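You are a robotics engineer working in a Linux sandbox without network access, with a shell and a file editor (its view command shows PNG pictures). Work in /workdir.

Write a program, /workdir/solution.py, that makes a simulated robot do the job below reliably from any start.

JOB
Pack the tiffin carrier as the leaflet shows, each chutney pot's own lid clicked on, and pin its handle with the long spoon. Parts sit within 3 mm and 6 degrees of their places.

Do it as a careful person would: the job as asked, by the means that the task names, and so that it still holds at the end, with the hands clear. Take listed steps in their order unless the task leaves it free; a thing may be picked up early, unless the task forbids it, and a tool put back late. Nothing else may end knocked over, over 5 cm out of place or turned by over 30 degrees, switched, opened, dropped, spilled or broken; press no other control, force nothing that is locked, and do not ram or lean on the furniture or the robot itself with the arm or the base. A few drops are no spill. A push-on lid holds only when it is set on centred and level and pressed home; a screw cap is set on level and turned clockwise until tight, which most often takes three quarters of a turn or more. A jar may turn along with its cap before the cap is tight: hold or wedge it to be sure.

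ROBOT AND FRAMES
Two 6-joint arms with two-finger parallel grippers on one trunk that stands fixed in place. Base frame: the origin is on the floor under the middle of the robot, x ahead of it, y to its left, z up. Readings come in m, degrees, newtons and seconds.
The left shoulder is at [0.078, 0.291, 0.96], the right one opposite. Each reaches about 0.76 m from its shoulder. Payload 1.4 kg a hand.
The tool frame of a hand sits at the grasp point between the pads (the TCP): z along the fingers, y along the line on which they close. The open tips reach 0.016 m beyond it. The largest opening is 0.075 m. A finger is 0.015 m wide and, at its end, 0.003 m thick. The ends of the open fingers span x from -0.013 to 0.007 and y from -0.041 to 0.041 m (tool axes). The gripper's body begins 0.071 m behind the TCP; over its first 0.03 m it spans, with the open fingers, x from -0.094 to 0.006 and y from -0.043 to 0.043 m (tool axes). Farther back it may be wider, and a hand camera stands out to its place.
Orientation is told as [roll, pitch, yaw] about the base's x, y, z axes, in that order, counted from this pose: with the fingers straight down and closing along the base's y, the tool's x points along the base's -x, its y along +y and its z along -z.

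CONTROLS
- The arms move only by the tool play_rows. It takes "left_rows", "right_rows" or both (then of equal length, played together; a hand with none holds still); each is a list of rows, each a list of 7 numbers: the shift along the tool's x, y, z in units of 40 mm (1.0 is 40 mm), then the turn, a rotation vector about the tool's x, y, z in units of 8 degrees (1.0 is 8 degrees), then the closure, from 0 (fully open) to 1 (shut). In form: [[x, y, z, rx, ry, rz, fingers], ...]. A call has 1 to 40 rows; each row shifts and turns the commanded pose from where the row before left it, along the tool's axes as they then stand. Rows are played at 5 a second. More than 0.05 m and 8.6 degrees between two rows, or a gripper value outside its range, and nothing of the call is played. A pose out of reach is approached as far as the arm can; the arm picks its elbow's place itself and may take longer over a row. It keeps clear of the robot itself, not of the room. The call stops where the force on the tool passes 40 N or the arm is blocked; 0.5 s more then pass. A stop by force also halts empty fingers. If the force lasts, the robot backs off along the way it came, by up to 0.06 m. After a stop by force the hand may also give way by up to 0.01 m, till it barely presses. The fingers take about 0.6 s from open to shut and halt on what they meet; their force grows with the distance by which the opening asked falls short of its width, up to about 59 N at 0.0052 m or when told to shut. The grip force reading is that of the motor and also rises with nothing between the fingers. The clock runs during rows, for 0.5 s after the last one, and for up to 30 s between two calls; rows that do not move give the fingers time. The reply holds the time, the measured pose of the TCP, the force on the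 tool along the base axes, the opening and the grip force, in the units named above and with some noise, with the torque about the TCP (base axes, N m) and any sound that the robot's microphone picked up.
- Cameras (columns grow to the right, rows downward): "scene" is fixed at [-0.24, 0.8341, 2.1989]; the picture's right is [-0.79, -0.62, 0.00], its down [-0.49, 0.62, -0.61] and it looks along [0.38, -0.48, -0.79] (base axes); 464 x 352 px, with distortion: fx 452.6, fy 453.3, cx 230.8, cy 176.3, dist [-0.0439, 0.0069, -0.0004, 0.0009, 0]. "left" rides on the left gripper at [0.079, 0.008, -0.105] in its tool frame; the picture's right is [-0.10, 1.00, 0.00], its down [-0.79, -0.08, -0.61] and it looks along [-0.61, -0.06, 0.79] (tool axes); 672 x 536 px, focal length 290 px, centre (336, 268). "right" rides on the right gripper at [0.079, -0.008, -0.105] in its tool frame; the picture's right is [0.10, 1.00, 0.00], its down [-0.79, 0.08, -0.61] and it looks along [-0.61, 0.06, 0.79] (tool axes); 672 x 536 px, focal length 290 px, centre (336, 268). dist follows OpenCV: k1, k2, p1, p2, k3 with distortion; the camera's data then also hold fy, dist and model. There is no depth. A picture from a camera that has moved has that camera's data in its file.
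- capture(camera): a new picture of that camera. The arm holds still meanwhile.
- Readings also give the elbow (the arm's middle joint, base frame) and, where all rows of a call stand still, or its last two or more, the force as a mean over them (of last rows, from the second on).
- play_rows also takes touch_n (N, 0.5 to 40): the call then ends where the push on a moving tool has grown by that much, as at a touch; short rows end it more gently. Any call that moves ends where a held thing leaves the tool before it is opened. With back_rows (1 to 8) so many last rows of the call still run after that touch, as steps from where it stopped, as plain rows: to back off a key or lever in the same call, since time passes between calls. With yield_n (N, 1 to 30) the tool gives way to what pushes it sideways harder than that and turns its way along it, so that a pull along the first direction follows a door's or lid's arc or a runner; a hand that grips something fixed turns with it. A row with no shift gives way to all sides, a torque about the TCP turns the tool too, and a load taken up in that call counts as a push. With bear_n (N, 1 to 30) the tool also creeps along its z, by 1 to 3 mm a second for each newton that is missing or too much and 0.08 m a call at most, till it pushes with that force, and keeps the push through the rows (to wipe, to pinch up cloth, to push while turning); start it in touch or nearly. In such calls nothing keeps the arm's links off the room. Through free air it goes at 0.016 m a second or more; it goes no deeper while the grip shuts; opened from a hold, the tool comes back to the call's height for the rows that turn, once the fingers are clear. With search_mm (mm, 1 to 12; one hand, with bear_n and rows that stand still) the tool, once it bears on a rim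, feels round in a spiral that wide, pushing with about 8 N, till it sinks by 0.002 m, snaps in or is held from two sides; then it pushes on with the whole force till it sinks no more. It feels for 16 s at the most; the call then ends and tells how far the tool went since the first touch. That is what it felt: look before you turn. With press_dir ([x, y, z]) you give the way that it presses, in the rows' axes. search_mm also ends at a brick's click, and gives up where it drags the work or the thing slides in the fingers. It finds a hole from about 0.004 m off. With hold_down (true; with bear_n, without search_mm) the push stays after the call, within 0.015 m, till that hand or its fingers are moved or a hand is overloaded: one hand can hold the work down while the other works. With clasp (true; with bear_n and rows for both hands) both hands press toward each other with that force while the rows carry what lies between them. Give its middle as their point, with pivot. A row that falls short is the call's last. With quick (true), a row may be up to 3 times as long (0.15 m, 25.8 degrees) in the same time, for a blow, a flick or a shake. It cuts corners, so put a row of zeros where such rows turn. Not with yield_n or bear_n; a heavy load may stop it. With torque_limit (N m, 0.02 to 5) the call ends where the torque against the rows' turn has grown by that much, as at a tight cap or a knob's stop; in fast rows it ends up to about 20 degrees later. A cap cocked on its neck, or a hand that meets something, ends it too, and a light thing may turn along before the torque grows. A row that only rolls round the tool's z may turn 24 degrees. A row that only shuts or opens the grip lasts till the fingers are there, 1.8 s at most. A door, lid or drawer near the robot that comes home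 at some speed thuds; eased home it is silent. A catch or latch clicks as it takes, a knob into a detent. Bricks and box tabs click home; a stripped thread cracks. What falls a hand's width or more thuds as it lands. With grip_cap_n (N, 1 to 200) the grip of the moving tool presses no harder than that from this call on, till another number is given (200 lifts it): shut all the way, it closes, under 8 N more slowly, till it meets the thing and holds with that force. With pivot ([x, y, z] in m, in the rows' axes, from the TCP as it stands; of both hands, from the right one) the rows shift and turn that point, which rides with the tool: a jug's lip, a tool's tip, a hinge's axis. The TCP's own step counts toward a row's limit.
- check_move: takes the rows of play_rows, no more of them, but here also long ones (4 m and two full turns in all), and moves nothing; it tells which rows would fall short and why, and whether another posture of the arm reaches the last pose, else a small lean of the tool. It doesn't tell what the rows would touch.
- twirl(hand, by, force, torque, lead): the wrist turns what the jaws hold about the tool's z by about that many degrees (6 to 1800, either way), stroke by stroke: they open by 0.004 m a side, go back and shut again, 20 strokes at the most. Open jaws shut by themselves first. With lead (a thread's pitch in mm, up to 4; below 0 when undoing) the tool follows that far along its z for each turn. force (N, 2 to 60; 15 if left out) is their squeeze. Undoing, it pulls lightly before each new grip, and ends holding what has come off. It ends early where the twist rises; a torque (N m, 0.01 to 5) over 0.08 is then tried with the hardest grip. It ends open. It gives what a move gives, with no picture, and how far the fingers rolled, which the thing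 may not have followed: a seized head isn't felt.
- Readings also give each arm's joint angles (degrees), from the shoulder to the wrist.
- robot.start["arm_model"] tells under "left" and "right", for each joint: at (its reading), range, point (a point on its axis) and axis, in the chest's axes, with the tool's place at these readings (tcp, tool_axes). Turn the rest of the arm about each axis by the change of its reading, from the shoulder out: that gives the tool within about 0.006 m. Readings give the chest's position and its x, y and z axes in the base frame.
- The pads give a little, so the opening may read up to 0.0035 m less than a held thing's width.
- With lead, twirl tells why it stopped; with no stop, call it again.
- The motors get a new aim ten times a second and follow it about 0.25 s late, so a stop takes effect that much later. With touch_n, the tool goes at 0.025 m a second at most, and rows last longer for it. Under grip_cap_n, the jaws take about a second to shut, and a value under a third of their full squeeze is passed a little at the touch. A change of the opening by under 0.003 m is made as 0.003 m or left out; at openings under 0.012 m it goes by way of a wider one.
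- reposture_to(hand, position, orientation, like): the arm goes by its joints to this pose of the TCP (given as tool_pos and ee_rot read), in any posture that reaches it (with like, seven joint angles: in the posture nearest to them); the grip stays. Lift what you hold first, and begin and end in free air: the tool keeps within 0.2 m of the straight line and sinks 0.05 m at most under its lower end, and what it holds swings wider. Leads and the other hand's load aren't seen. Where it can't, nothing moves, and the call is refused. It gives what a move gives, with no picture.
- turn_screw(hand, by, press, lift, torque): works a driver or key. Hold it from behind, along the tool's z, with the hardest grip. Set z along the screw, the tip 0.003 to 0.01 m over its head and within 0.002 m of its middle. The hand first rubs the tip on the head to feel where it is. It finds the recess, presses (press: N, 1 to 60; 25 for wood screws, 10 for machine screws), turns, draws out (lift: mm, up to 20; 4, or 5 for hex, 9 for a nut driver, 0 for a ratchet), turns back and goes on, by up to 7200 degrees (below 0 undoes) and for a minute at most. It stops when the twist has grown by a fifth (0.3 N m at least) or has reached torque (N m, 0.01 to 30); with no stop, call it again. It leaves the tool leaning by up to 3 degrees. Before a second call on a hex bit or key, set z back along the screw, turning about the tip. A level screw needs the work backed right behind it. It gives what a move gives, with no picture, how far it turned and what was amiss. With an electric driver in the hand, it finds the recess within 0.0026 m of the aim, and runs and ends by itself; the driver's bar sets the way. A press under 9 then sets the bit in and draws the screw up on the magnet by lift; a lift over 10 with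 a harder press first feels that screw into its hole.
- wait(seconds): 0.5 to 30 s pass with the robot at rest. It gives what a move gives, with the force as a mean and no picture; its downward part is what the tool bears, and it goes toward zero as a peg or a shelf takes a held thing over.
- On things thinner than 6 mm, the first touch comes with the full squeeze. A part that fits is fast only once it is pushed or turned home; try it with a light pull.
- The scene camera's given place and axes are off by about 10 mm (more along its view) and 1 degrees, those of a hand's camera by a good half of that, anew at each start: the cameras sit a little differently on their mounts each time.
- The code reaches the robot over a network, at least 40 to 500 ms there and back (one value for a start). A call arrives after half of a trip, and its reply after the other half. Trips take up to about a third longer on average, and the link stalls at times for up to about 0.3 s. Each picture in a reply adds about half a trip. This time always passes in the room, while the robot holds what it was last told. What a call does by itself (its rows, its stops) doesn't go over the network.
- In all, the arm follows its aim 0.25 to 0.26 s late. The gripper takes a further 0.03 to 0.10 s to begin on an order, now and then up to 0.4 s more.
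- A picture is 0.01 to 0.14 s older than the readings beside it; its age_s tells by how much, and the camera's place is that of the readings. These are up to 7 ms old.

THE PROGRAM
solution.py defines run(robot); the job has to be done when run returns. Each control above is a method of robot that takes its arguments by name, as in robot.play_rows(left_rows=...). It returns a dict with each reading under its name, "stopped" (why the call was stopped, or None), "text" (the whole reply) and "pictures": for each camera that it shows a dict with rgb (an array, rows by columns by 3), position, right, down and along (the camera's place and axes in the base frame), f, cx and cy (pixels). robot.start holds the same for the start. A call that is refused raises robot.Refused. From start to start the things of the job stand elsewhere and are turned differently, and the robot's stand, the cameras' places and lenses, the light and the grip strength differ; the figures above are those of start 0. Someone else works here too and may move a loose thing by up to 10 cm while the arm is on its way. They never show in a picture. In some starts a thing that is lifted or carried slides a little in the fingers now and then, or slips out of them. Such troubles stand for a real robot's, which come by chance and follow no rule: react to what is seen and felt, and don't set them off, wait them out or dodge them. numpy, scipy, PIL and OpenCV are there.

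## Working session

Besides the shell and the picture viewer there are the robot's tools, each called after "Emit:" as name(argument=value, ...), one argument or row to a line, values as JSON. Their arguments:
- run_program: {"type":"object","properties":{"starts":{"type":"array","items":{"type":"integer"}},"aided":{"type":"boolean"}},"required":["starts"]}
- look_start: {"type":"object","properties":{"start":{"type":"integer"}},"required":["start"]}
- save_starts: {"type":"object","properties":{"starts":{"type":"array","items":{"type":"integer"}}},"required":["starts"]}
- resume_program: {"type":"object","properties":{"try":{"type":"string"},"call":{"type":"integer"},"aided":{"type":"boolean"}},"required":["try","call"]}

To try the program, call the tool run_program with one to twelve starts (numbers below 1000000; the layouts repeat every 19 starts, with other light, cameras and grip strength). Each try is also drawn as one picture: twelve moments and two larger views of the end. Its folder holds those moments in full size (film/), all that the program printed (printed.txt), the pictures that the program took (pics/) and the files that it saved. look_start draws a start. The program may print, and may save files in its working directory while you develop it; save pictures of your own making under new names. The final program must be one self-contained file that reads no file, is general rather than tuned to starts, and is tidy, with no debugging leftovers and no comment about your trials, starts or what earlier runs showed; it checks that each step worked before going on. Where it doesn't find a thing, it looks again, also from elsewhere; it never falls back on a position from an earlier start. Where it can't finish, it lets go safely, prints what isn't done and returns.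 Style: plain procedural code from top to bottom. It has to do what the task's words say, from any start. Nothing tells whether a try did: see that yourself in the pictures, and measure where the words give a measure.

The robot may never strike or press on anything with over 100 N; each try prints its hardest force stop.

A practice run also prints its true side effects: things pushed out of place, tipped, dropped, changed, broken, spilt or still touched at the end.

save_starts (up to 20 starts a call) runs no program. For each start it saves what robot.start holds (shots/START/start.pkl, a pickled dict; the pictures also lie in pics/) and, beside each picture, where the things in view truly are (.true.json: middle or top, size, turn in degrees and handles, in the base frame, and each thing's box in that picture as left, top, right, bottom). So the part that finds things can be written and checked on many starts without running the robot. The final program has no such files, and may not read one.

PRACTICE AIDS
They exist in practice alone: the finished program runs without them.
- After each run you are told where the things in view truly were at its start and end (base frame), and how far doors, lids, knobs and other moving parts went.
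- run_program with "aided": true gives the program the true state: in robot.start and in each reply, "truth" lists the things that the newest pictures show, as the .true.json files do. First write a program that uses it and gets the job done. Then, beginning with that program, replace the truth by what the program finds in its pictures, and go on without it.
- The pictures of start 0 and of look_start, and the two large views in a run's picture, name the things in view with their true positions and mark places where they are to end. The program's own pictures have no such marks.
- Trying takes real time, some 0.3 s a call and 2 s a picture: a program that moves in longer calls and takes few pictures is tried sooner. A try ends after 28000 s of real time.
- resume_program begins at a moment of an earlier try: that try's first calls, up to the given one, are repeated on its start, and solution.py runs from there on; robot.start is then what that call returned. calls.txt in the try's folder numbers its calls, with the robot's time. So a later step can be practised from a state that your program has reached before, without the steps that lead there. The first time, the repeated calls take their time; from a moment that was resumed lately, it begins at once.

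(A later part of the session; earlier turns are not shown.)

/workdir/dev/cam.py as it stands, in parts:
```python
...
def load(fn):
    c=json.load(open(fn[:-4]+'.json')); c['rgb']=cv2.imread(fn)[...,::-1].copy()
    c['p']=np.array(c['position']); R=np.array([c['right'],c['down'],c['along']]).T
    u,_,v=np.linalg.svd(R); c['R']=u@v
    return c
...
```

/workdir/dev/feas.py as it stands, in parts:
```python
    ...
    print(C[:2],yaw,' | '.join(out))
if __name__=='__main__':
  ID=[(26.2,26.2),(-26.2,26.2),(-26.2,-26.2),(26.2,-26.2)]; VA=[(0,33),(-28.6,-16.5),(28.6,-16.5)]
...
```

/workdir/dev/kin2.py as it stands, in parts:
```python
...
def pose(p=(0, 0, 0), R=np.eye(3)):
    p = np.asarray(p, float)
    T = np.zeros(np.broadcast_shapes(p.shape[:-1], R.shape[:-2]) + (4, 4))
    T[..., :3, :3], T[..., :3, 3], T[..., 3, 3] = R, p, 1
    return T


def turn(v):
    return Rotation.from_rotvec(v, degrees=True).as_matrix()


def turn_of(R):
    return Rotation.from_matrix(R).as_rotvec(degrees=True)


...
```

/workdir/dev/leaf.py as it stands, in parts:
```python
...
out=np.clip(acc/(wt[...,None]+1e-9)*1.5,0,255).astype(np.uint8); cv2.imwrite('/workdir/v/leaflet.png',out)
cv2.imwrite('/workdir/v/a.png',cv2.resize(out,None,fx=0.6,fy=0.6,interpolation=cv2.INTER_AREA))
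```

Emit:
run_program(
  starts=[0,2,9,13,15,7],
  aided=true,
)

```text
start 0: the program ran to its end; ended at 229 s after 201 calls; force stops 0; side effects: none; picture: runs/010_start0/film.png
truly, at the start (base frame, m): tiffin carrier middle [0.554, 0.008, 0.826], turned -104.0 degrees; idli middle [0.449, -0.188, 0.753], turned -88.0 degrees; idli middle [0.452, -0.264, 0.753], turned -88.0 degrees; idli middle [0.455, -0.34, 0.753], turned -88.0 degrees; idli middle [0.458, -0.416, 0.753], turned -88.0 degrees; steel tier middle [0.426, 0.367, 0.767], turned -88.0 degrees; steel tier middle [0.592, 0.372, 0.767], turned -88.0 degrees; mint chutney pot middle [0.553, 0.253, 0.757], turned -88.0 degrees; tomato chutney pot middle [0.555, 0.177, 0.757], turned -88.0 degrees; vada middle [0.535, -0.204, 0.754], turned -88.0 degrees; vada middle [0.539, -0.299, 0.754], turned -88.0 degrees; vada middle [0.543, -0.394, 0.754], turned -88.0 degrees; tiffin lid middle [0.43, 0.211, 0.757], turned -88.0 degrees; carrying handle middle [0.631, -0.295, 0.777], turned -88.0 degrees; long tiffin spoon middle [0.387, -0.304, 0.754], turned -88.0 degrees; green pot lid middle [0.633, 0.255, 0.749], turned -88.0 degrees
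truly, at the end (base frame, m): tiffin carrier middle [0.554, 0.008, 0.826], turned -104.0 degrees; idli middle [0.449, -0.188, 0.753], turned -88.0 degrees; idli middle [0.452, -0.264, 0.753], turned -88.0 degrees; idli middle [0.455, -0.34, 0.753], turned -88.0 degrees; idli middle [0.458, -0.416, 0.753], turned -88.0 degrees; steel tier middle [0.426, 0.367, 0.767], turned -88.0 degrees; steel tier middle [0.592, 0.372, 0.767], turned -88.0 degrees; mint chutney pot middle [0.553, 0.253, 0.757], turned -88.0 degrees; tomato chutney pot middle [0.555, 0.177, 0.757], turned -88.0 degrees; vada middle [0.535, -0.204, 0.754], turned -88.0 degrees; vada middle [0.539, -0.299, 0.754], turned -88.0 degrees; vada middle [0.543, -0.394, 0.754], turned -88.0 degrees; tiffin lid middle [0.43, 0.211, 0.757], turned -88.0 degrees; carrying handle middle [0.631, -0.295, 0.777], turned -88.0 degrees; long tiffin spoon middle [0.387, -0.304, 0.754], turned -88.0 degrees; green pot lid middle [0.633, 0.255, 0.749], turned -88.0 degrees
SKIP right [ 0.4701 -0.2669  0.8794] 0 -8 0.06848573228451471
SKIP right [0.5003 0.008  0.9417] 0 20 -99
SKIP left [0.4802 0.267  0.888 ] 0 -8 -6.929973423519854
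SKIP left [0.5003 0.008  0.9417] 0 20 -99

start 2: the program ran to its end; ended at 239 s after 201 calls; force stops 0; side effects: none; picture: runs/010_start2/film.png
truly, at the start (base frame, m): tiffin carrier middle [0.544, 0.004, 0.826], turned -93.0 degrees; idli middle [0.453, -0.169, 0.753], turned -91.0 degrees; idli middle [0.452, -0.245, 0.753], turned -91.0 degrees; idli middle [0.451, -0.321, 0.753], turned -91.0 degrees; idli middle [0.449, -0.397, 0.753], turned -91.0 degrees; steel tier middle [0.423, 0.376, 0.767], turned -93.0 degrees; steel tier middle [0.589, 0.368, 0.767], turned -93.0 degrees; mint chutney pot middle [0.542, 0.252, 0.757], turned -93.0 degrees; tomato chutney pot middle [0.538, 0.176, 0.757], turned -93.0 degrees; vada middle [0.539, -0.189, 0.754], turned -91.0 degrees; vada middle [0.537, -0.284, 0.754], turned -91.0 degrees; vada middle [0.536, -0.379, 0.754], turned -91.0 degrees; tiffin lid middle [0.416, 0.22, 0.757], turned -93.0 degrees; carrying handle middle [0.629, -0.286, 0.777], turned -91.0 degrees; long tiffin spoon middle [0.384, -0.28, 0.754], turned -91.0 degrees; green pot lid middle [0.622, 0.249, 0.749], turned -93.0 degrees
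truly, at the end (base frame, m): tiffin carrier middle [0.544, 0.004, 0.826], turned -93.0 degrees; idli middle [0.453, -0.169, 0.753], turned -91.0 degrees; idli middle [0.452, -0.245, 0.753], turned -91.0 degrees; idli middle [0.451, -0.321, 0.753], turned -91.0 degrees; idli middle [0.449, -0.397, 0.753], turned -91.0 degrees; steel tier middle [0.423, 0.376, 0.767], turned -93.0 degrees; steel tier middle [0.589, 0.368, 0.767], turned -93.0 degrees; mint chutney pot middle [0.542, 0.252, 0.757], turned -93.0 degrees; tomato chutney pot middle [0.538, 0.176, 0.757], turned -93.0 degrees; vada middle [0.539, -0.189, 0.754], turned -91.0 degrees; vada middle [0.537, -0.284, 0.754], turned -91.0 degrees; vada middle [0.536, -0.379, 0.754], turned -91.0 degrees; tiffin lid middle [0.416, 0.22, 0.757], turned -93.0 degrees; carrying handle middle [0.629, -0.286, 0.777], turned -91.0 degrees; long tiffin spoon middle [0.384, -0.28, 0.754], turned -91.0 degrees; green pot lid middle [0.622, 0.249, 0.749], turned -93.0 degrees
SKIP right [ 0.4681 -0.2497  0.8794] 0 -8 -0.9929776220358661
SKIP right [0.4903 0.004  0.9417] 0 20 -99
SKIP left [0.4725 0.2702 0.888 ] 0 -8 -2.6268444177148496
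SKIP left [0.4903 0.004  0.9417] 0 20 -99

start 9: the program ran to its end; ended at 236 s after 203 calls; force stops 0; side effects: none; picture: runs/010_start9/film.png
truly, at the start (base frame, m): tiffin carrier middle [0.507, 0.107, 0.826], turned -114.0 degrees; idli middle [0.4, -0.078, 0.753], turned -88.0 degrees; idli middle [0.402, -0.154, 0.753], turned -88.0 degrees; idli middle [0.404, -0.23, 0.753], turned -88.0 degrees; idli middle [0.407, -0.306, 0.753], turned -88.0 degrees; steel tier middle [0.387, 0.478, 0.767], turned -91.0 degrees; steel tier middle [0.553, 0.475, 0.767], turned -91.0 degrees; mint chutney pot middle [0.509, 0.357, 0.757], turned -91.0 degrees; tomato chutney pot middle [0.507, 0.281, 0.757], turned -91.0 degrees; vada middle [0.486, -0.094, 0.754], turned -88.0 degrees; vada middle [0.489, -0.189, 0.754], turned -88.0 degrees; vada middle [0.492, -0.284, 0.754], turned -88.0 degrees; tiffin lid middle [0.384, 0.322, 0.757], turned -91.0 degrees; carrying handle middle [0.581, -0.186, 0.777], turned -88.0 degrees; long tiffin spoon middle [0.336, -0.192, 0.754], turned -88.0 degrees; green pot lid middle [0.588, 0.356, 0.749], turned -91.0 degrees
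truly, at the end (base frame, m): tiffin carrier middle [0.507, 0.107, 0.826], turned -114.0 degrees; idli middle [0.4, -0.078, 0.753], turned -88.0 degrees; idli middle [0.402, -0.154, 0.753], turned -88.0 degrees; idli middle [0.404, -0.23, 0.753], turned -88.0 degrees; idli middle [0.407, -0.306, 0.753], turned -88.0 degrees; steel tier middle [0.387, 0.478, 0.767], turned -91.0 degrees; steel tier middle [0.553, 0.475, 0.767], turned -91.0 degrees; mint chutney pot middle [0.509, 0.357, 0.757], turned -91.0 degrees; tomato chutney pot middle [0.507, 0.281, 0.757], turned -91.0 degrees; vada middle [0.486, -0.094, 0.754], turned -88.0 degrees; vada middle [0.489, -0.189, 0.754], turned -88.0 degrees; vada middle [0.492, -0.284, 0.754], turned -88.0 degrees; tiffin lid middle [0.384, 0.322, 0.757], turned -91.0 degrees; carrying handle middle [0.581, -0.186, 0.777], turned -88.0 degrees; long tiffin spoon middle [0.336, -0.192, 0.754], turned -88.0 degrees; green pot lid middle [0.588, 0.356, 0.749], turned -91.0 degrees
SKIP right [ 0.42   -0.1569  0.8794] 0 -8 1.736023627276282
SKIP right [0.4533 0.107  0.9417] 0 20 -99
SKIP left [0.3253 0.322  0.83  ] 0 55 0.5605003749654713

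start 13: the program ran to its end; ended at 302 s after 201 calls; force stops 0; side effects: none; picture: runs/010_start13/film.png
truly, at the start (base frame, m): tiffin carrier middle [0.566, 0.041, 0.826], turned -90.0 degrees; idli middle [0.448, -0.119, 0.753], turned -88.0 degrees; idli middle [0.45, -0.195, 0.753], turned -88.0 degrees; idli middle [0.452, -0.271, 0.753], turned -88.0 degrees; idli middle [0.455, -0.347, 0.753], turned -88.0 degrees; steel tier middle [0.436, 0.428, 0.767], turned -90.0 degrees; steel tier middle [0.602, 0.428, 0.767], turned -90.0 degrees; mint chutney pot middle [0.56, 0.31, 0.757], turned -90.0 degrees; tomato chutney pot middle [0.56, 0.234, 0.757], turned -90.0 degrees; vada middle [0.534, -0.136, 0.754], turned -88.0 degrees; vada middle [0.537, -0.231, 0.754], turned -88.0 degrees; vada middle [0.54, -0.326, 0.754], turned -88.0 degrees; tiffin lid middle [0.436, 0.272, 0.757], turned -90.0 degrees; carrying handle middle [0.629, -0.228, 0.777], turned -88.0 degrees; long tiffin spoon middle [0.384, -0.234, 0.754], turned -88.0 degrees; green pot lid middle [0.64, 0.31, 0.749], turned -90.0 degrees
truly, at the end (base frame, m): tiffin carrier middle [0.566, 0.041, 0.826], turned -90.0 degrees; idli middle [0.448, -0.119, 0.753], turned -88.0 degrees; idli middle [0.45, -0.195, 0.753], turned -88.0 degrees; idli middle [0.452, -0.271, 0.753], turned -88.0 degrees; idli middle [0.455, -0.347, 0.753], turned -88.0 degrees; steel tier middle [0.436, 0.428, 0.767], turned -90.0 degrees; steel tier middle [0.602, 0.428, 0.767], turned -90.0 degrees; mint chutney pot middle [0.56, 0.31, 0.757], turned -90.0 degrees; tomato chutney pot middle [0.56, 0.234, 0.757], turned -90.0 degrees; vada middle [0.534, -0.136,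 0.754], turned -88.0 degrees; vada middle [0.537, -0.231, 0.754], turned -88.0 degrees; vada middle [0.54, -0.326, 0.754], turned -88.0 degrees; tiffin lid middle [0.436, 0.272, 0.757], turned -90.0 degrees; carrying handle middle [0.629, -0.228, 0.777], turned -88.0 degrees; long tiffin spoon middle [0.384, -0.234, 0.754], turned -88.0 degrees; green pot lid middle [0.64, 0.31, 0.749], turned -90.0 degrees
SKIP right [ 0.468  -0.1984  0.8794] 0 -8 -9.581489158433328
SKIP right [0.5123 0.041  0.9417] 0 20 -99
SKIP left [0.4885 0.3257 0.888 ] 0 -8 -5.846294167372946
SKIP left [0.5123 0.041  0.9417] 0 20 -99

start 15: the program ran to its end; ended at 228 s after 203 calls; force stops 0; side effects: none; picture: runs/010_start15/film.png
truly, at the start (base frame, m): tiffin carrier middle [0.518, -0.098, 0.826], turned -85.0 degrees; idli middle [0.401, -0.246, 0.753], turned -91.0 degrees; idli middle [0.401, -0.322, 0.753], turned -91.0 degrees; idli middle [0.4, -0.398, 0.753], turned -91.0 degrees; idli middle [0.399, -0.474, 0.753], turned -91.0 degrees; steel tier middle [0.385, 0.253, 0.767], turned -93.0 degrees; steel tier middle [0.551, 0.245, 0.767], turned -93.0 degrees; mint chutney pot middle [0.503, 0.129, 0.757], turned -93.0 degrees; tomato chutney pot middle [0.5, 0.053, 0.757], turned -93.0 degrees; vada middle [0.487, -0.266, 0.754], turned -91.0 degrees; vada middle [0.486, -0.361, 0.754], turned -91.0 degrees; vada middle [0.485, -0.456, 0.754], turned -91.0 degrees; tiffin lid middle [0.378, 0.097, 0.757], turned -93.0 degrees; carrying handle middle [0.578, -0.361, 0.777], turned -91.0 degrees; long tiffin spoon middle [0.333, -0.358, 0.754], turned -91.0 degrees; green pot lid middle [0.583, 0.126, 0.749], turned -93.0 degrees
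truly, at the end (base frame, m): tiffin carrier middle [0.518, -0.098, 0.826], turned -85.0 degrees; idli middle [0.401, -0.246, 0.753], turned -91.0 degrees; idli middle [0.401, -0.322, 0.753], turned -91.0 degrees; idli middle [0.4, -0.398, 0.753], turned -91.0 degrees; idli middle [0.399, -0.474, 0.753], turned -91.0 degrees; steel tier middle [0.385, 0.253, 0.767], turned -93.0 degrees; steel tier middle [0.551, 0.245, 0.767], turned -93.0 degrees; mint chutney pot middle [0.503, 0.129, 0.757], turned -93.0 degrees; tomato chutney pot middle [0.5, 0.053, 0.757], turned -93.0 degrees; vada middle [0.487, -0.266, 0.754], turned -91.0 degrees; vada middle [0.486, -0.361, 0.754], turned -91.0 degrees; vada middle [0.485, -0.456, 0.754], turned -91.0 degrees; tiffin lid middle [0.378, 0.097, 0.757], turned -93.0 degrees; carrying handle middle [0.578, -0.361, 0.777], turned -91.0 degrees; long tiffin spoon middle [0.333, -0.358, 0.754], turned -91.0 degrees; green pot lid middle [0.583, 0.126, 0.749], turned -93.0 degrees
SKIP left [0.4342 0.1472 0.888 ] 0 -8 -6.13423124374475
SKIP left [ 0.4643 -0.098   0.9417] 0 20 -99
SKIP left [0.3263 0.253  0.8313] 0 55 2.2165831179841575

start 7: the program ran to its end; ended at 242 s after 203 calls; force stops 0; side effects: none; picture: runs/010_start7/film.png
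truly, at the start (base frame, m): tiffin carrier middle [0.538, 0.052, 0.826], turned -94.0 degrees; idli middle [0.443, -0.109, 0.753], turned -86.0 degrees; idli middle [0.448, -0.185, 0.753], turned -86.0 degrees; idli middle [0.453, -0.26, 0.753], turned -86.0 degrees; idli middle [0.457, -0.336, 0.753], turned -86.0 degrees; steel tier middle [0.427, 0.418, 0.767], turned -93.0 degrees; steel tier middle [0.592, 0.408, 0.767], turned -93.0 degrees; mint chutney pot middle [0.544, 0.293, 0.757], turned -93.0 degrees; tomato chutney pot middle [0.539, 0.217, 0.757], turned -93.0 degrees; vada middle [0.53, -0.122, 0.754], turned -86.0 degrees; vada middle [0.536, -0.217, 0.754], turned -86.0 degrees; vada middle [0.542, -0.312, 0.754], turned -86.0 degrees; tiffin lid middle [0.418, 0.262, 0.757], turned -93.0 degrees; carrying handle middle [0.628, -0.212, 0.777], turned -86.0 degrees; long tiffin spoon middle [0.384, -0.226, 0.754], turned -86.0 degrees; green pot lid middle [0.624, 0.288, 0.749], turned -93.0 degrees
truly, at the end (base frame, m): tiffin carrier middle [0.538, 0.052, 0.826], turned -94.0 degrees; idli middle [0.443, -0.109, 0.753], turned -86.0 degrees; idli middle [0.478, -0.177, 0.753], turned -88.0 degrees; idli middle [0.453, -0.26, 0.753], turned -86.0 degrees; idli middle [0.457, -0.336, 0.753], turned -86.0 degrees; steel tier middle [0.427, 0.418, 0.767], turned -93.0 degrees; steel tier middle [0.592, 0.408, 0.767], turned -93.0 degrees; mint chutney pot middle [0.544, 0.293, 0.757], turned -93.0 degrees; tomato chutney pot middle [0.539, 0.217, 0.757], turned -93.0 degrees; vada middle [0.53, -0.122, 0.754], turned -86.0 degrees; vada middle [0.536, -0.217, 0.754], turned -86.0 degrees; vada middle [0.542, -0.312, 0.754], turned -86.0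 degrees; tiffin lid middle [0.418, 0.262, 0.757], turned -93.0 degrees; carrying handle middle [0.628, -0.212, 0.777], turned -86.0 degrees; long tiffin spoon middle [0.384, -0.226, 0.754], turned -86.0 degrees; green pot lid middle [0.624, 0.288, 0.749], turned -93.0 degrees
SKIP right [ 0.467  -0.1864  0.8794] 0 -8 -13.120975322481414
SKIP right [0.4843 0.052  0.9417] 0 20 -99
SKIP left [0.4752 0.3115 0.888 ] 0 -8 -0.250727754610395
```

```bash
cd /workdir; python3 -c "
import pickle,numpy as np,glob
np.set_printoptions(precision=1,suppress=True,linewidth=220)
A=[]
for f in sorted(glob.glob('runs/010_*/D.pkl')):
    D=pickle.load(open(f,'rb')); m=np.array([d[3] for d in D])*1000; c=np.array([d[2] for d in D])*1000
    dm=np.diff(m,axis=0,prepend=m[:1]).reshape(10,14,3); A.append(dm)
    if 'start0' in f or 'start13' in f:
        for k in range(10): print(D[k*14][:2],'dy',dm[k,:,1],'lag',(c-m)[k*14+13])
A=np.array(A)
np.set_printoptions(precision=2)
for k in range(10): print(D[k*14][:2],A[:,k,7:].std((0,1)),A[:,k,7:].mean((0,1)))
"
```

```text
(0.05, 4) dy [ 0.   0.   0.   0.   0.   0.   0.   0.   0.  -0.1  0.   0.   0.   0. ] lag [-0.9  1.8  2.6]
(0.05, 4) dy [0. 0. 0. 0. 0. 0. 0. 0. 0. 0. 0. 0. 0. 0.] lag [-0.8 -1.   2.4]
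(0.2, 1) dy [ 0.   0.   0.   0.5  0.   0.   0.   0.7  0.   0.   0.   0.   0.8 -0.1] lag [ 0.  -0.1  2.5]
(0.2, 1) dy [ 0.1  0.   0.   0.  -0.4  0.  -1.3  0.7  0.   0.  -0.5  0.   0.   0. ] lag [ 0.  -1.5  2.3]
(0.1, 5) dy [0.  0.1 0.5 0.2 0.  0.7 0.5 0.  0.7 0.7 0.  0.9 0.5 0.2] lag [-2.1  0.5  0.9]
(0.1, 5) dy [ 0.   0.  -0.2 -0.8  0.  -0.5  0.  -0.3 -0.9 -0.1 -0.5 -0.7 -0.1 -1. ] lag [-0.9 -1.4  1.2]
(0.5, 1) dy [ 0.   0.8 -0.4  1.2 -0.3  0.4  0.4  0.7 -0.2  1.2  0.4  0.6  1.3  0. ] lag [-0.5 -0.5  1.8]
(0.5, 1) dy [ 0.  -0.3  0.1 -0.8  0.  -0.9 -0.5  0.  -0.2 -1.5  0.   0.  -1.1 -0.1] lag [ 0.4 -2.2  1.6]
(1.0, 1) dy [0.  0.5 0.5 0.8 1.2 0.4 1.2 0.7 0.9 1.4 1.  0.6 1.6 0.2] lag [-1.2  0.8  1.4]
(1.0, 1) dy [-0.3 -0.4 -0.2 -1.  -0.7 -1.2 -1.  -0.8 -1.7 -0.6 -1.1 -1.4 -1.1 -1.2] lag [ 0.5 -0.5  1.6]
(0.05, 4) dy [ 0.   0.   0.  -0.1  0.   0.   0.   0.   0.   0.   0.   0.   0.   0. ] lag [-2.5  3.6  2. ]
(0.05, 4) dy [ 0.   0.   0.   0.   0.   0.   0.  -0.1  0.   0.   0.   0.   0.   0. ] lag [-2.3  0.9  1.8]
(0.2, 1) dy [ 0.1  0.9 -0.2  0.4  0.   0.1  0.   0.7 -0.2  0.4  0.   0.3  0.2  0. ] lag [-1.2  1.   1.5]
(0.2, 1) dy [ 0.   0.   0.1  0.  -0.1  0.  -0.5  0.   0.  -0.2  0.1 -0.4  0.  -0.7] lag [-0.7 -0.1  1.3]
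(0.1, 5) dy [ 0.1  0.3  0.5  1.  -0.3  0.   0.7  0.   0.4  1.   0.2  0.1  1.4  0.1] lag [-2.   1.4  0.5]
(0.1, 5) dy [ 0.5 -0.4 -0.3 -0.1 -0.7  0.1 -0.5 -0.7 -0.9 -0.3  0.  -0.8 -1.1 -0.1] lag [-0.3 -0.3  1.6]
(0.5, 1) dy [-0.2  0.2  0.5  0.3  0.2  0.7  1.3  0.   0.4  0.6  1.2  0.   0.5  0.6] lag [0.  0.4 1. ]
(0.5, 1) dy [ 0.   0.1 -0.4 -0.7  0.  -0.3 -0.8  0.  -0.1  0.  -0.9 -1.3 -1.  -0.1] lag [ 0.6 -1.1  0.8]
(1.0, 1) dy [0.  0.6 1.  0.  1.3 0.  1.7 1.  0.9 1.1 1.2 1.2 0.  1.2] lag [-0.8  1.7  0.7]
(1.0, 1) dy [ 0.  -1.  -0.4 -0.4 -1.3 -1.  -0.8 -0.4 -2.6 -0.8 -1.  -0.2 -1.8 -0.4] lag [ 0.6 -0.2  0.4]
(0.05, 4) [0.04 0.04 0.05] [-0.01 -0.    0.02]
(0.05, 4) [0.04 0.03 0.03] [ 0.   -0.01  0.01]
(0.2, 1) [0.18 0.43 0.22] [-0.03  0.2   0.01]
(0.2, 1) [0.11 0.26 0.1 ] [ 0.   -0.08  0.02]
(0.1, 5) [0.33 0.48 0.25] [0.21 0.47 0.12]
(0.1, 5) [0.22 0.41 0.24] [-0.16 -0.47 -0.09]
(0.5, 1) [0.23 0.57 0.19] [-0.    0.52 -0.01]
(0.5, 1) [0.13 0.55 0.17] [-0.08 -0.54  0.01]
(1.0, 1) [0.18 0.45 0.17] [0.12 0.95 0.  ]
(1.0, 1) [0.16 0.55 0.18] [-0.13 -1.07  0.01]
```

```bash
cd /workdir/dev; head -c 1500 ../runs/009_start13/calls.txt; cat > an8.py <<'EOF'
from kin2 import *
import pickle
np.set_printoptions(precision=2,suppress=True,linewidth=200)
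for s in (13,18):
  L=pickle.load(open(f'../runs/009_start{s}/L.pkl','rb'))
  for dp,dr in ((9,9),(1,9),(1,2),(1,1)):
    C=L[0][0].copy(); E=[]
    for a,b in zip(L,L[1:]):
        n=3 if isinstance(b[3],tuple) and b[3][2]==0 else 1
        A,B=a[0],b[0]; v=turn_of(A[:3,:3].T@B[:3,:3]); f=np.arange(0,n+1)[:,None]/n
        Ts=pose(A[:3,3]+f*(B[:3,3]-A[:3,3]),A[:3,:3]@turn(f*v))
        for U,V in zip(Ts,Ts[1:]):
            D=np.linalg.inv(U)@V; C=C@pose(D[:3,3].round(dp),turn(turn_of(D[:3,:3]).round(dr)))
        E.append(np.r_[(C-b[1])[:3,3],turn_of(C[:3,:3]@b[1][:3,:3].T)])
    E=np.array(E)[12:492].reshape(6,80,6).mean(1); print(s,dp,dr,E.std(0),E[-1])
EOF
python3 an8.py
```

```text
1 3.6 s play_rows
2 4.7 s play_rows
3 5.8 s play_rows
4 7.0 s play_rows
5 8.1 s play_rows
6 9.2 s play_rows
7 10.3 s play_rows
8 11.4 s play_rows
9 12.6 s play_rows
10 13.7 s play_rows
11 14.8 s play_rows
12 15.9 s play_rows
13 17.0 s play_rows
14 18.6 s play_rows
15 19.7 s play_rows
16 20.8 s play_rows
17 22.0 s play_rows
18 23.1 s play_rows
19 24.2 s play_rows
20 25.4 s play_rows
21 26.4 s play_rows
22 28.0 s play_rows
23 29.1 s play_rows
24 30.2 s play_rows
25 31.4 s play_rows
26 32.5 s play_rows
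27 33.7 s play_rows
28 34.8 s play_rows
29 35.9 s play_rows
30 37.4 s play_rows
31 38.5 s play_rows
32 39.6 s play_rows
33 40.8 s play_rows
34 41.9 s play_rows
35 43.0 s play_rows
36 44.1 s play_rows
37 45.2 s play_rows
38 46.7 s play_rows
39 47.9 s play_rows
40 49.0 s play_rows
41 50.1 s play_rows
42 51.3 s play_rows
43 52.4 s play_rows
44 53.5 s play_rows
45 54.6 s play_rows
46 56.1 s play_rows
47 57.2 s play_rows
48 58.4 s play_rows
49 59.5 s play_rows
50 60.6 s play_rows
51 61.7 s play_rows
52 62.8 s play_rows
53 64.0 s play_rows
54 65.4 s play_rows
55 66.6 s play_rows
56 67.7 s play_rows
57 68.8 s play_rows
58 70.0 s play_rows
59 71.1 s play_rows
60 72.2 s play_rows
61 73.3 s play_rows
62 74.9 s play_rows
63 76.0 s play_rows
64 77.1 s play_rows
65 78.2 s play_rows
66 79.3 s play_rows
67 80.5 s play_rows
68 81.6 s play_rows
69 82.7 s play_rows
70 84.2 s play_rows
71 85.5 s play_rows
72 86.7 s play_rows
73 87.8 s play_rows
74 89.2 s play_rows
75 90.3 s play_rows
76 91.4 s play_13 9 9 [0.19 0.2  0.69 0.05 0.1  0.06] [-0.07  0.55 -0.7   0.05 -0.26 -0.13]
13 1 9 [0.11 0.17 0.45 0.05 0.1  0.06] [ 0.21  0.09  0.59  0.05 -0.26 -0.13]
13 1 2 [0.11 0.18 0.45 0.03 0.07 0.03] [ 0.22  0.08  0.6  -0.04 -0.09 -0.04]
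13 1 1 [0.1  0.18 0.46 0.53 0.37 0.32] [ 0.36  0.16  0.57 -1.24 -1.37  1.14]
18 9 9 [0.42 0.56 0.34 0.02 0.04 0.07] [ 1.8   1.72 -0.24  0.09 -0.01 -0.11]
18 1 9 [0.12 0.12 0.18 0.02 0.04 0.07] [ 0.65  0.36  0.47  0.09 -0.01 -0.11]
18 1 2 [0.12 0.12 0.18 0.02 0.02 0.02] [ 0.65  0.36  0.48  0.05 -0.07  0.05]
18 1 1 [0.13 0.13 0.17 0.33 0.46 0.54] [ 0.78  0.46  0.49  0.23  0.9  -1.34]
```

```bash
cd /workdir; cat > dev/mp.py <<'EOF'
import sys,glob,pickle,cv2,numpy as np
def mp(files,cols=3,scale=1.0,crop=None,out='/workdir/v/a.png'):
    ims=[]
    for f in files:
        a=cv2.imdecode(pickle.load(open(f,'rb'))['rgb'],1)[::-1,::-1,::-1] if isinstance(f,str) else f
        if crop: a=a[crop[1]:crop[3],crop[0]:crop[2]]
        a=cv2.resize(np.ascontiguousarray(a),None,fx=scale,fy=scale,interpolation=cv2.INTER_CUBIC if scale>1 else cv2.INTER_AREA)
        if isinstance(f,str): cv2.putText(a,f.split('start')[-1][:-4],(3,12),0,0.45,(0,255,255))
        ims.append(a)
    h=max(a.shape[0] for a in ims); w=max(a.shape[1] for a in ims); cols=min(cols,len(ims)); W=np.zeros((h*-(-len(ims)//cols),w*cols,3),np.uint8)
    for i,a in enumerate(ims): W[h*(i//cols):h*(i//cols)+a.shape[0],w*(i%cols):w*(i%cols)+a.shape[1]]=a
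    cv2.imwrite(out,W)
if __name__=='__main__':
    fs=[]
    for a in sys.argv[5:]:
        lo,hi=(a.split('-')*2)[:2]
        for i in range(int(lo),int(hi)+1): fs+=sorted(glob.glob(f'/workdir/runs/{sys.argv[1]}/c{i:03d}.pkl'))
    mp(fs,int(sys.argv[2]),float(sys.argv[3]),None if sys.argv[4]=='-' else tuple(map(int,sys.argv[4].split(','))))
EOF
python3 dev/mp.py 010_start2 6 0.45 - 1-28
```

```text
(no output)
```

View /workdir/v/a.png

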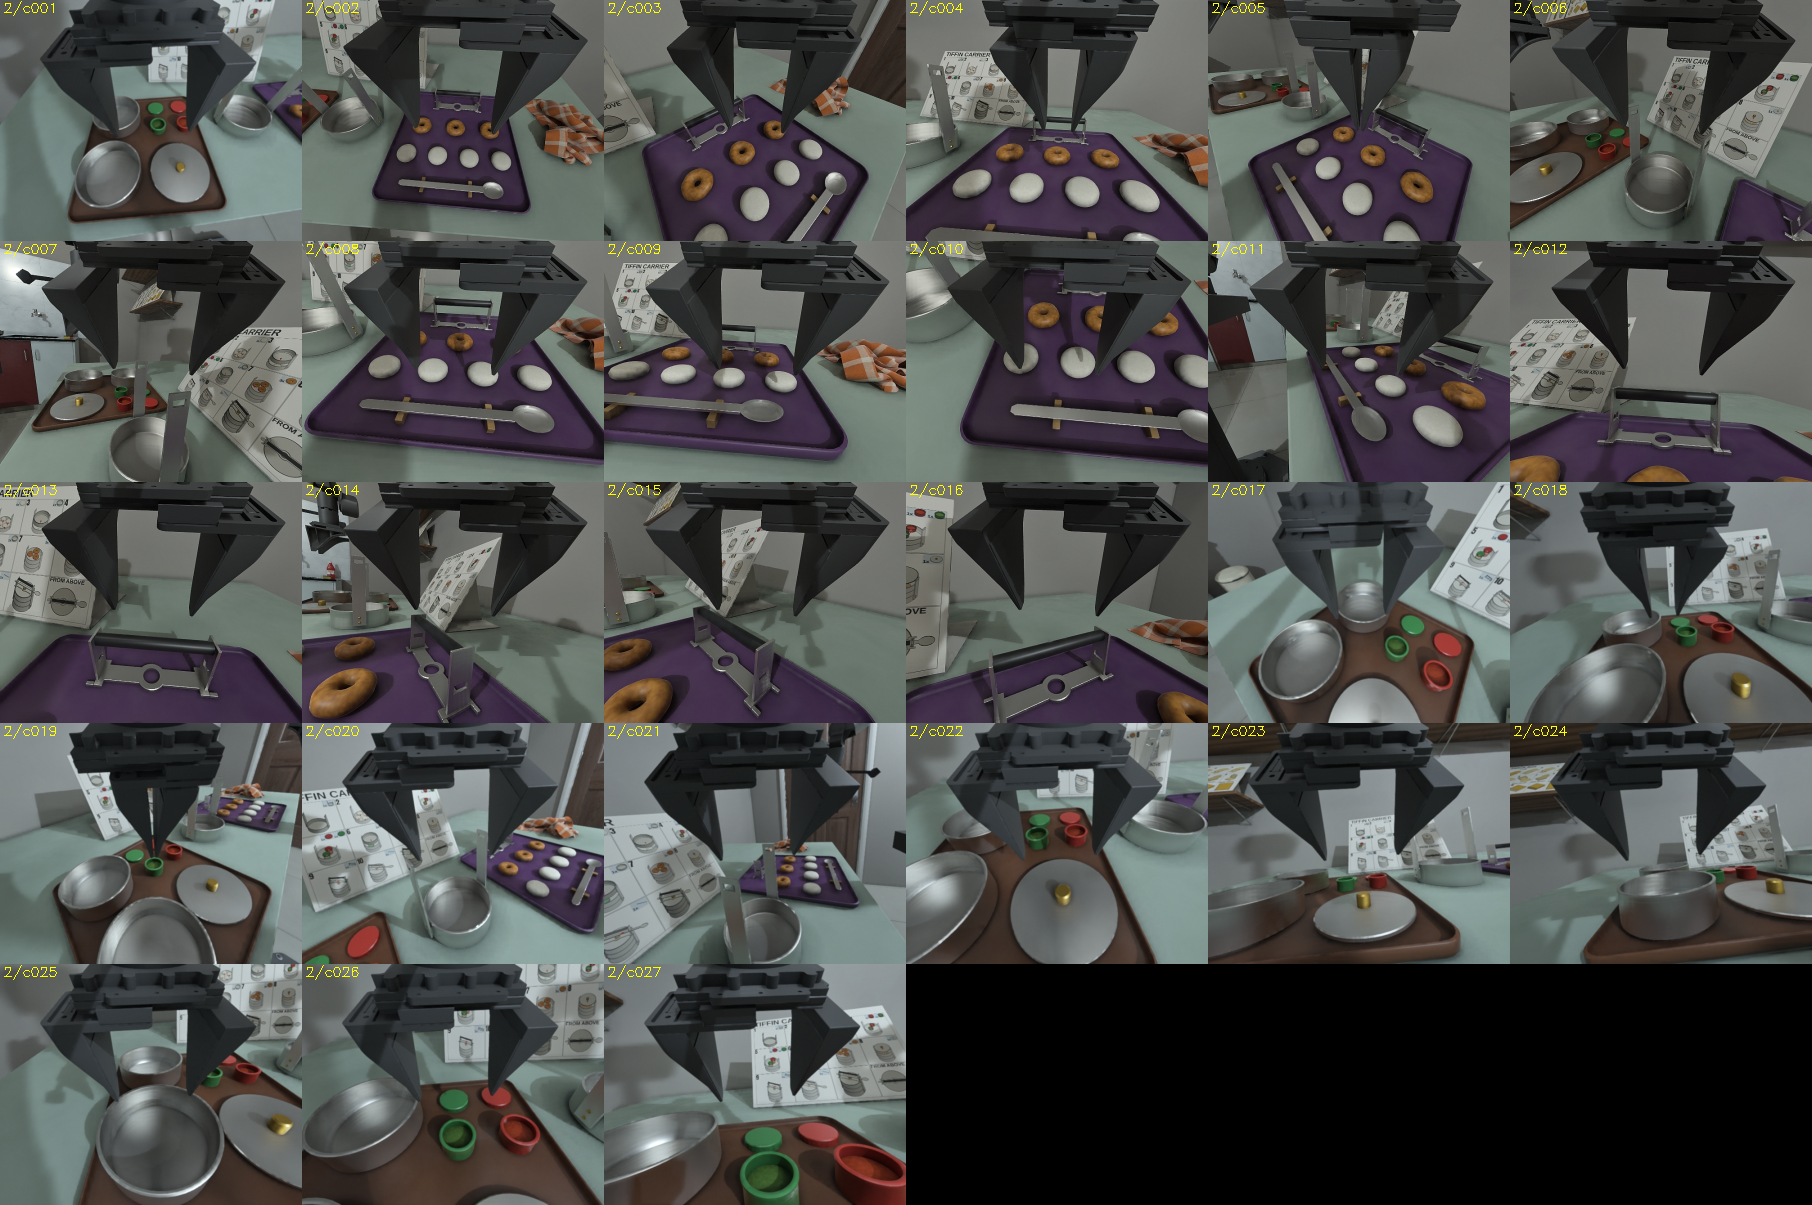

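```bash
cd /workdir/dev; cat > z.py <<'EOF'
from mp import *
def g(s,i,c,k=3,gam=0.7):
    a=cv2.imdecode(pickle.load(open(f'/workdir/runs/{s}/c{i:03d}.pkl','rb'))['rgb'],1)[::-1,::-1,::-1][c[1]:c[3],c[0]:c[2]]
    a=(255*(a/255)**gam).astype(np.uint8)
    return cv2.resize(np.ascontiguousarray(a),None,fx=k,fy=k,interpolation=cv2.INTER_CUBIC)
EOF
python3 -c "
from z import *
s='010_start2'
mp([g(s,13,(180,310,500,500)),g(s,14,(160,290,480,536)),g(s,9,(120,330,440,430)),g(s,11,(200,300,520,460)),g(s,7,(200,180,520,400)),g(s,24,(220,300,540,500))],2)"
```

```text
(no output)
```

View /workdir/v/a.png

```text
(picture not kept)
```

```bash
cd /workdir/dev; python3 fing.py | tail -17; python3 -c "
from z import *
s='010_start2'
a=g(s,12,(90,70,650,310),3.3,0.5); b=g(s,4,(90,70,650,310),3.3,0.5)
mp([a,b],1)"
```

```text
A tipo [ 8.5 -3.4 14. ] 0.4
A tipi [ 7.3 -1.4 15.8] 0.3
A back [-1.7 -1.2 14.1] 0.2
A pad [  6.   -5.8 -51.5] 1.3
A b1 [  6.9  -7.5 -11.1] 2.1
A b2 [  5.7 -25.7 -44.5] 2.0
A c1 [  8.9 -25.2 -63.2] 0.5
A c2 [  6.7 -26.  -68.5] 0.8
A far [-36.3  -1.1 -33.5] 0.9
B tipi [ 8.  -1.1 14.6] 0.2
B tipo [ 7.5  1.8 15.3] 0.2
B back [-2.7 -0.7 15.2] 0.2
B far [-46.7   1.9 -28.9] 0.6
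B pad [  9.    2.5 -53.5] 0.2
B b1 [ 3.2  5.1 -7. ] 0.2
B b2 [  7.6  24.6 -53.1] 0.7
B c2 [  7.3  24.7 -60.2] 0.7
```

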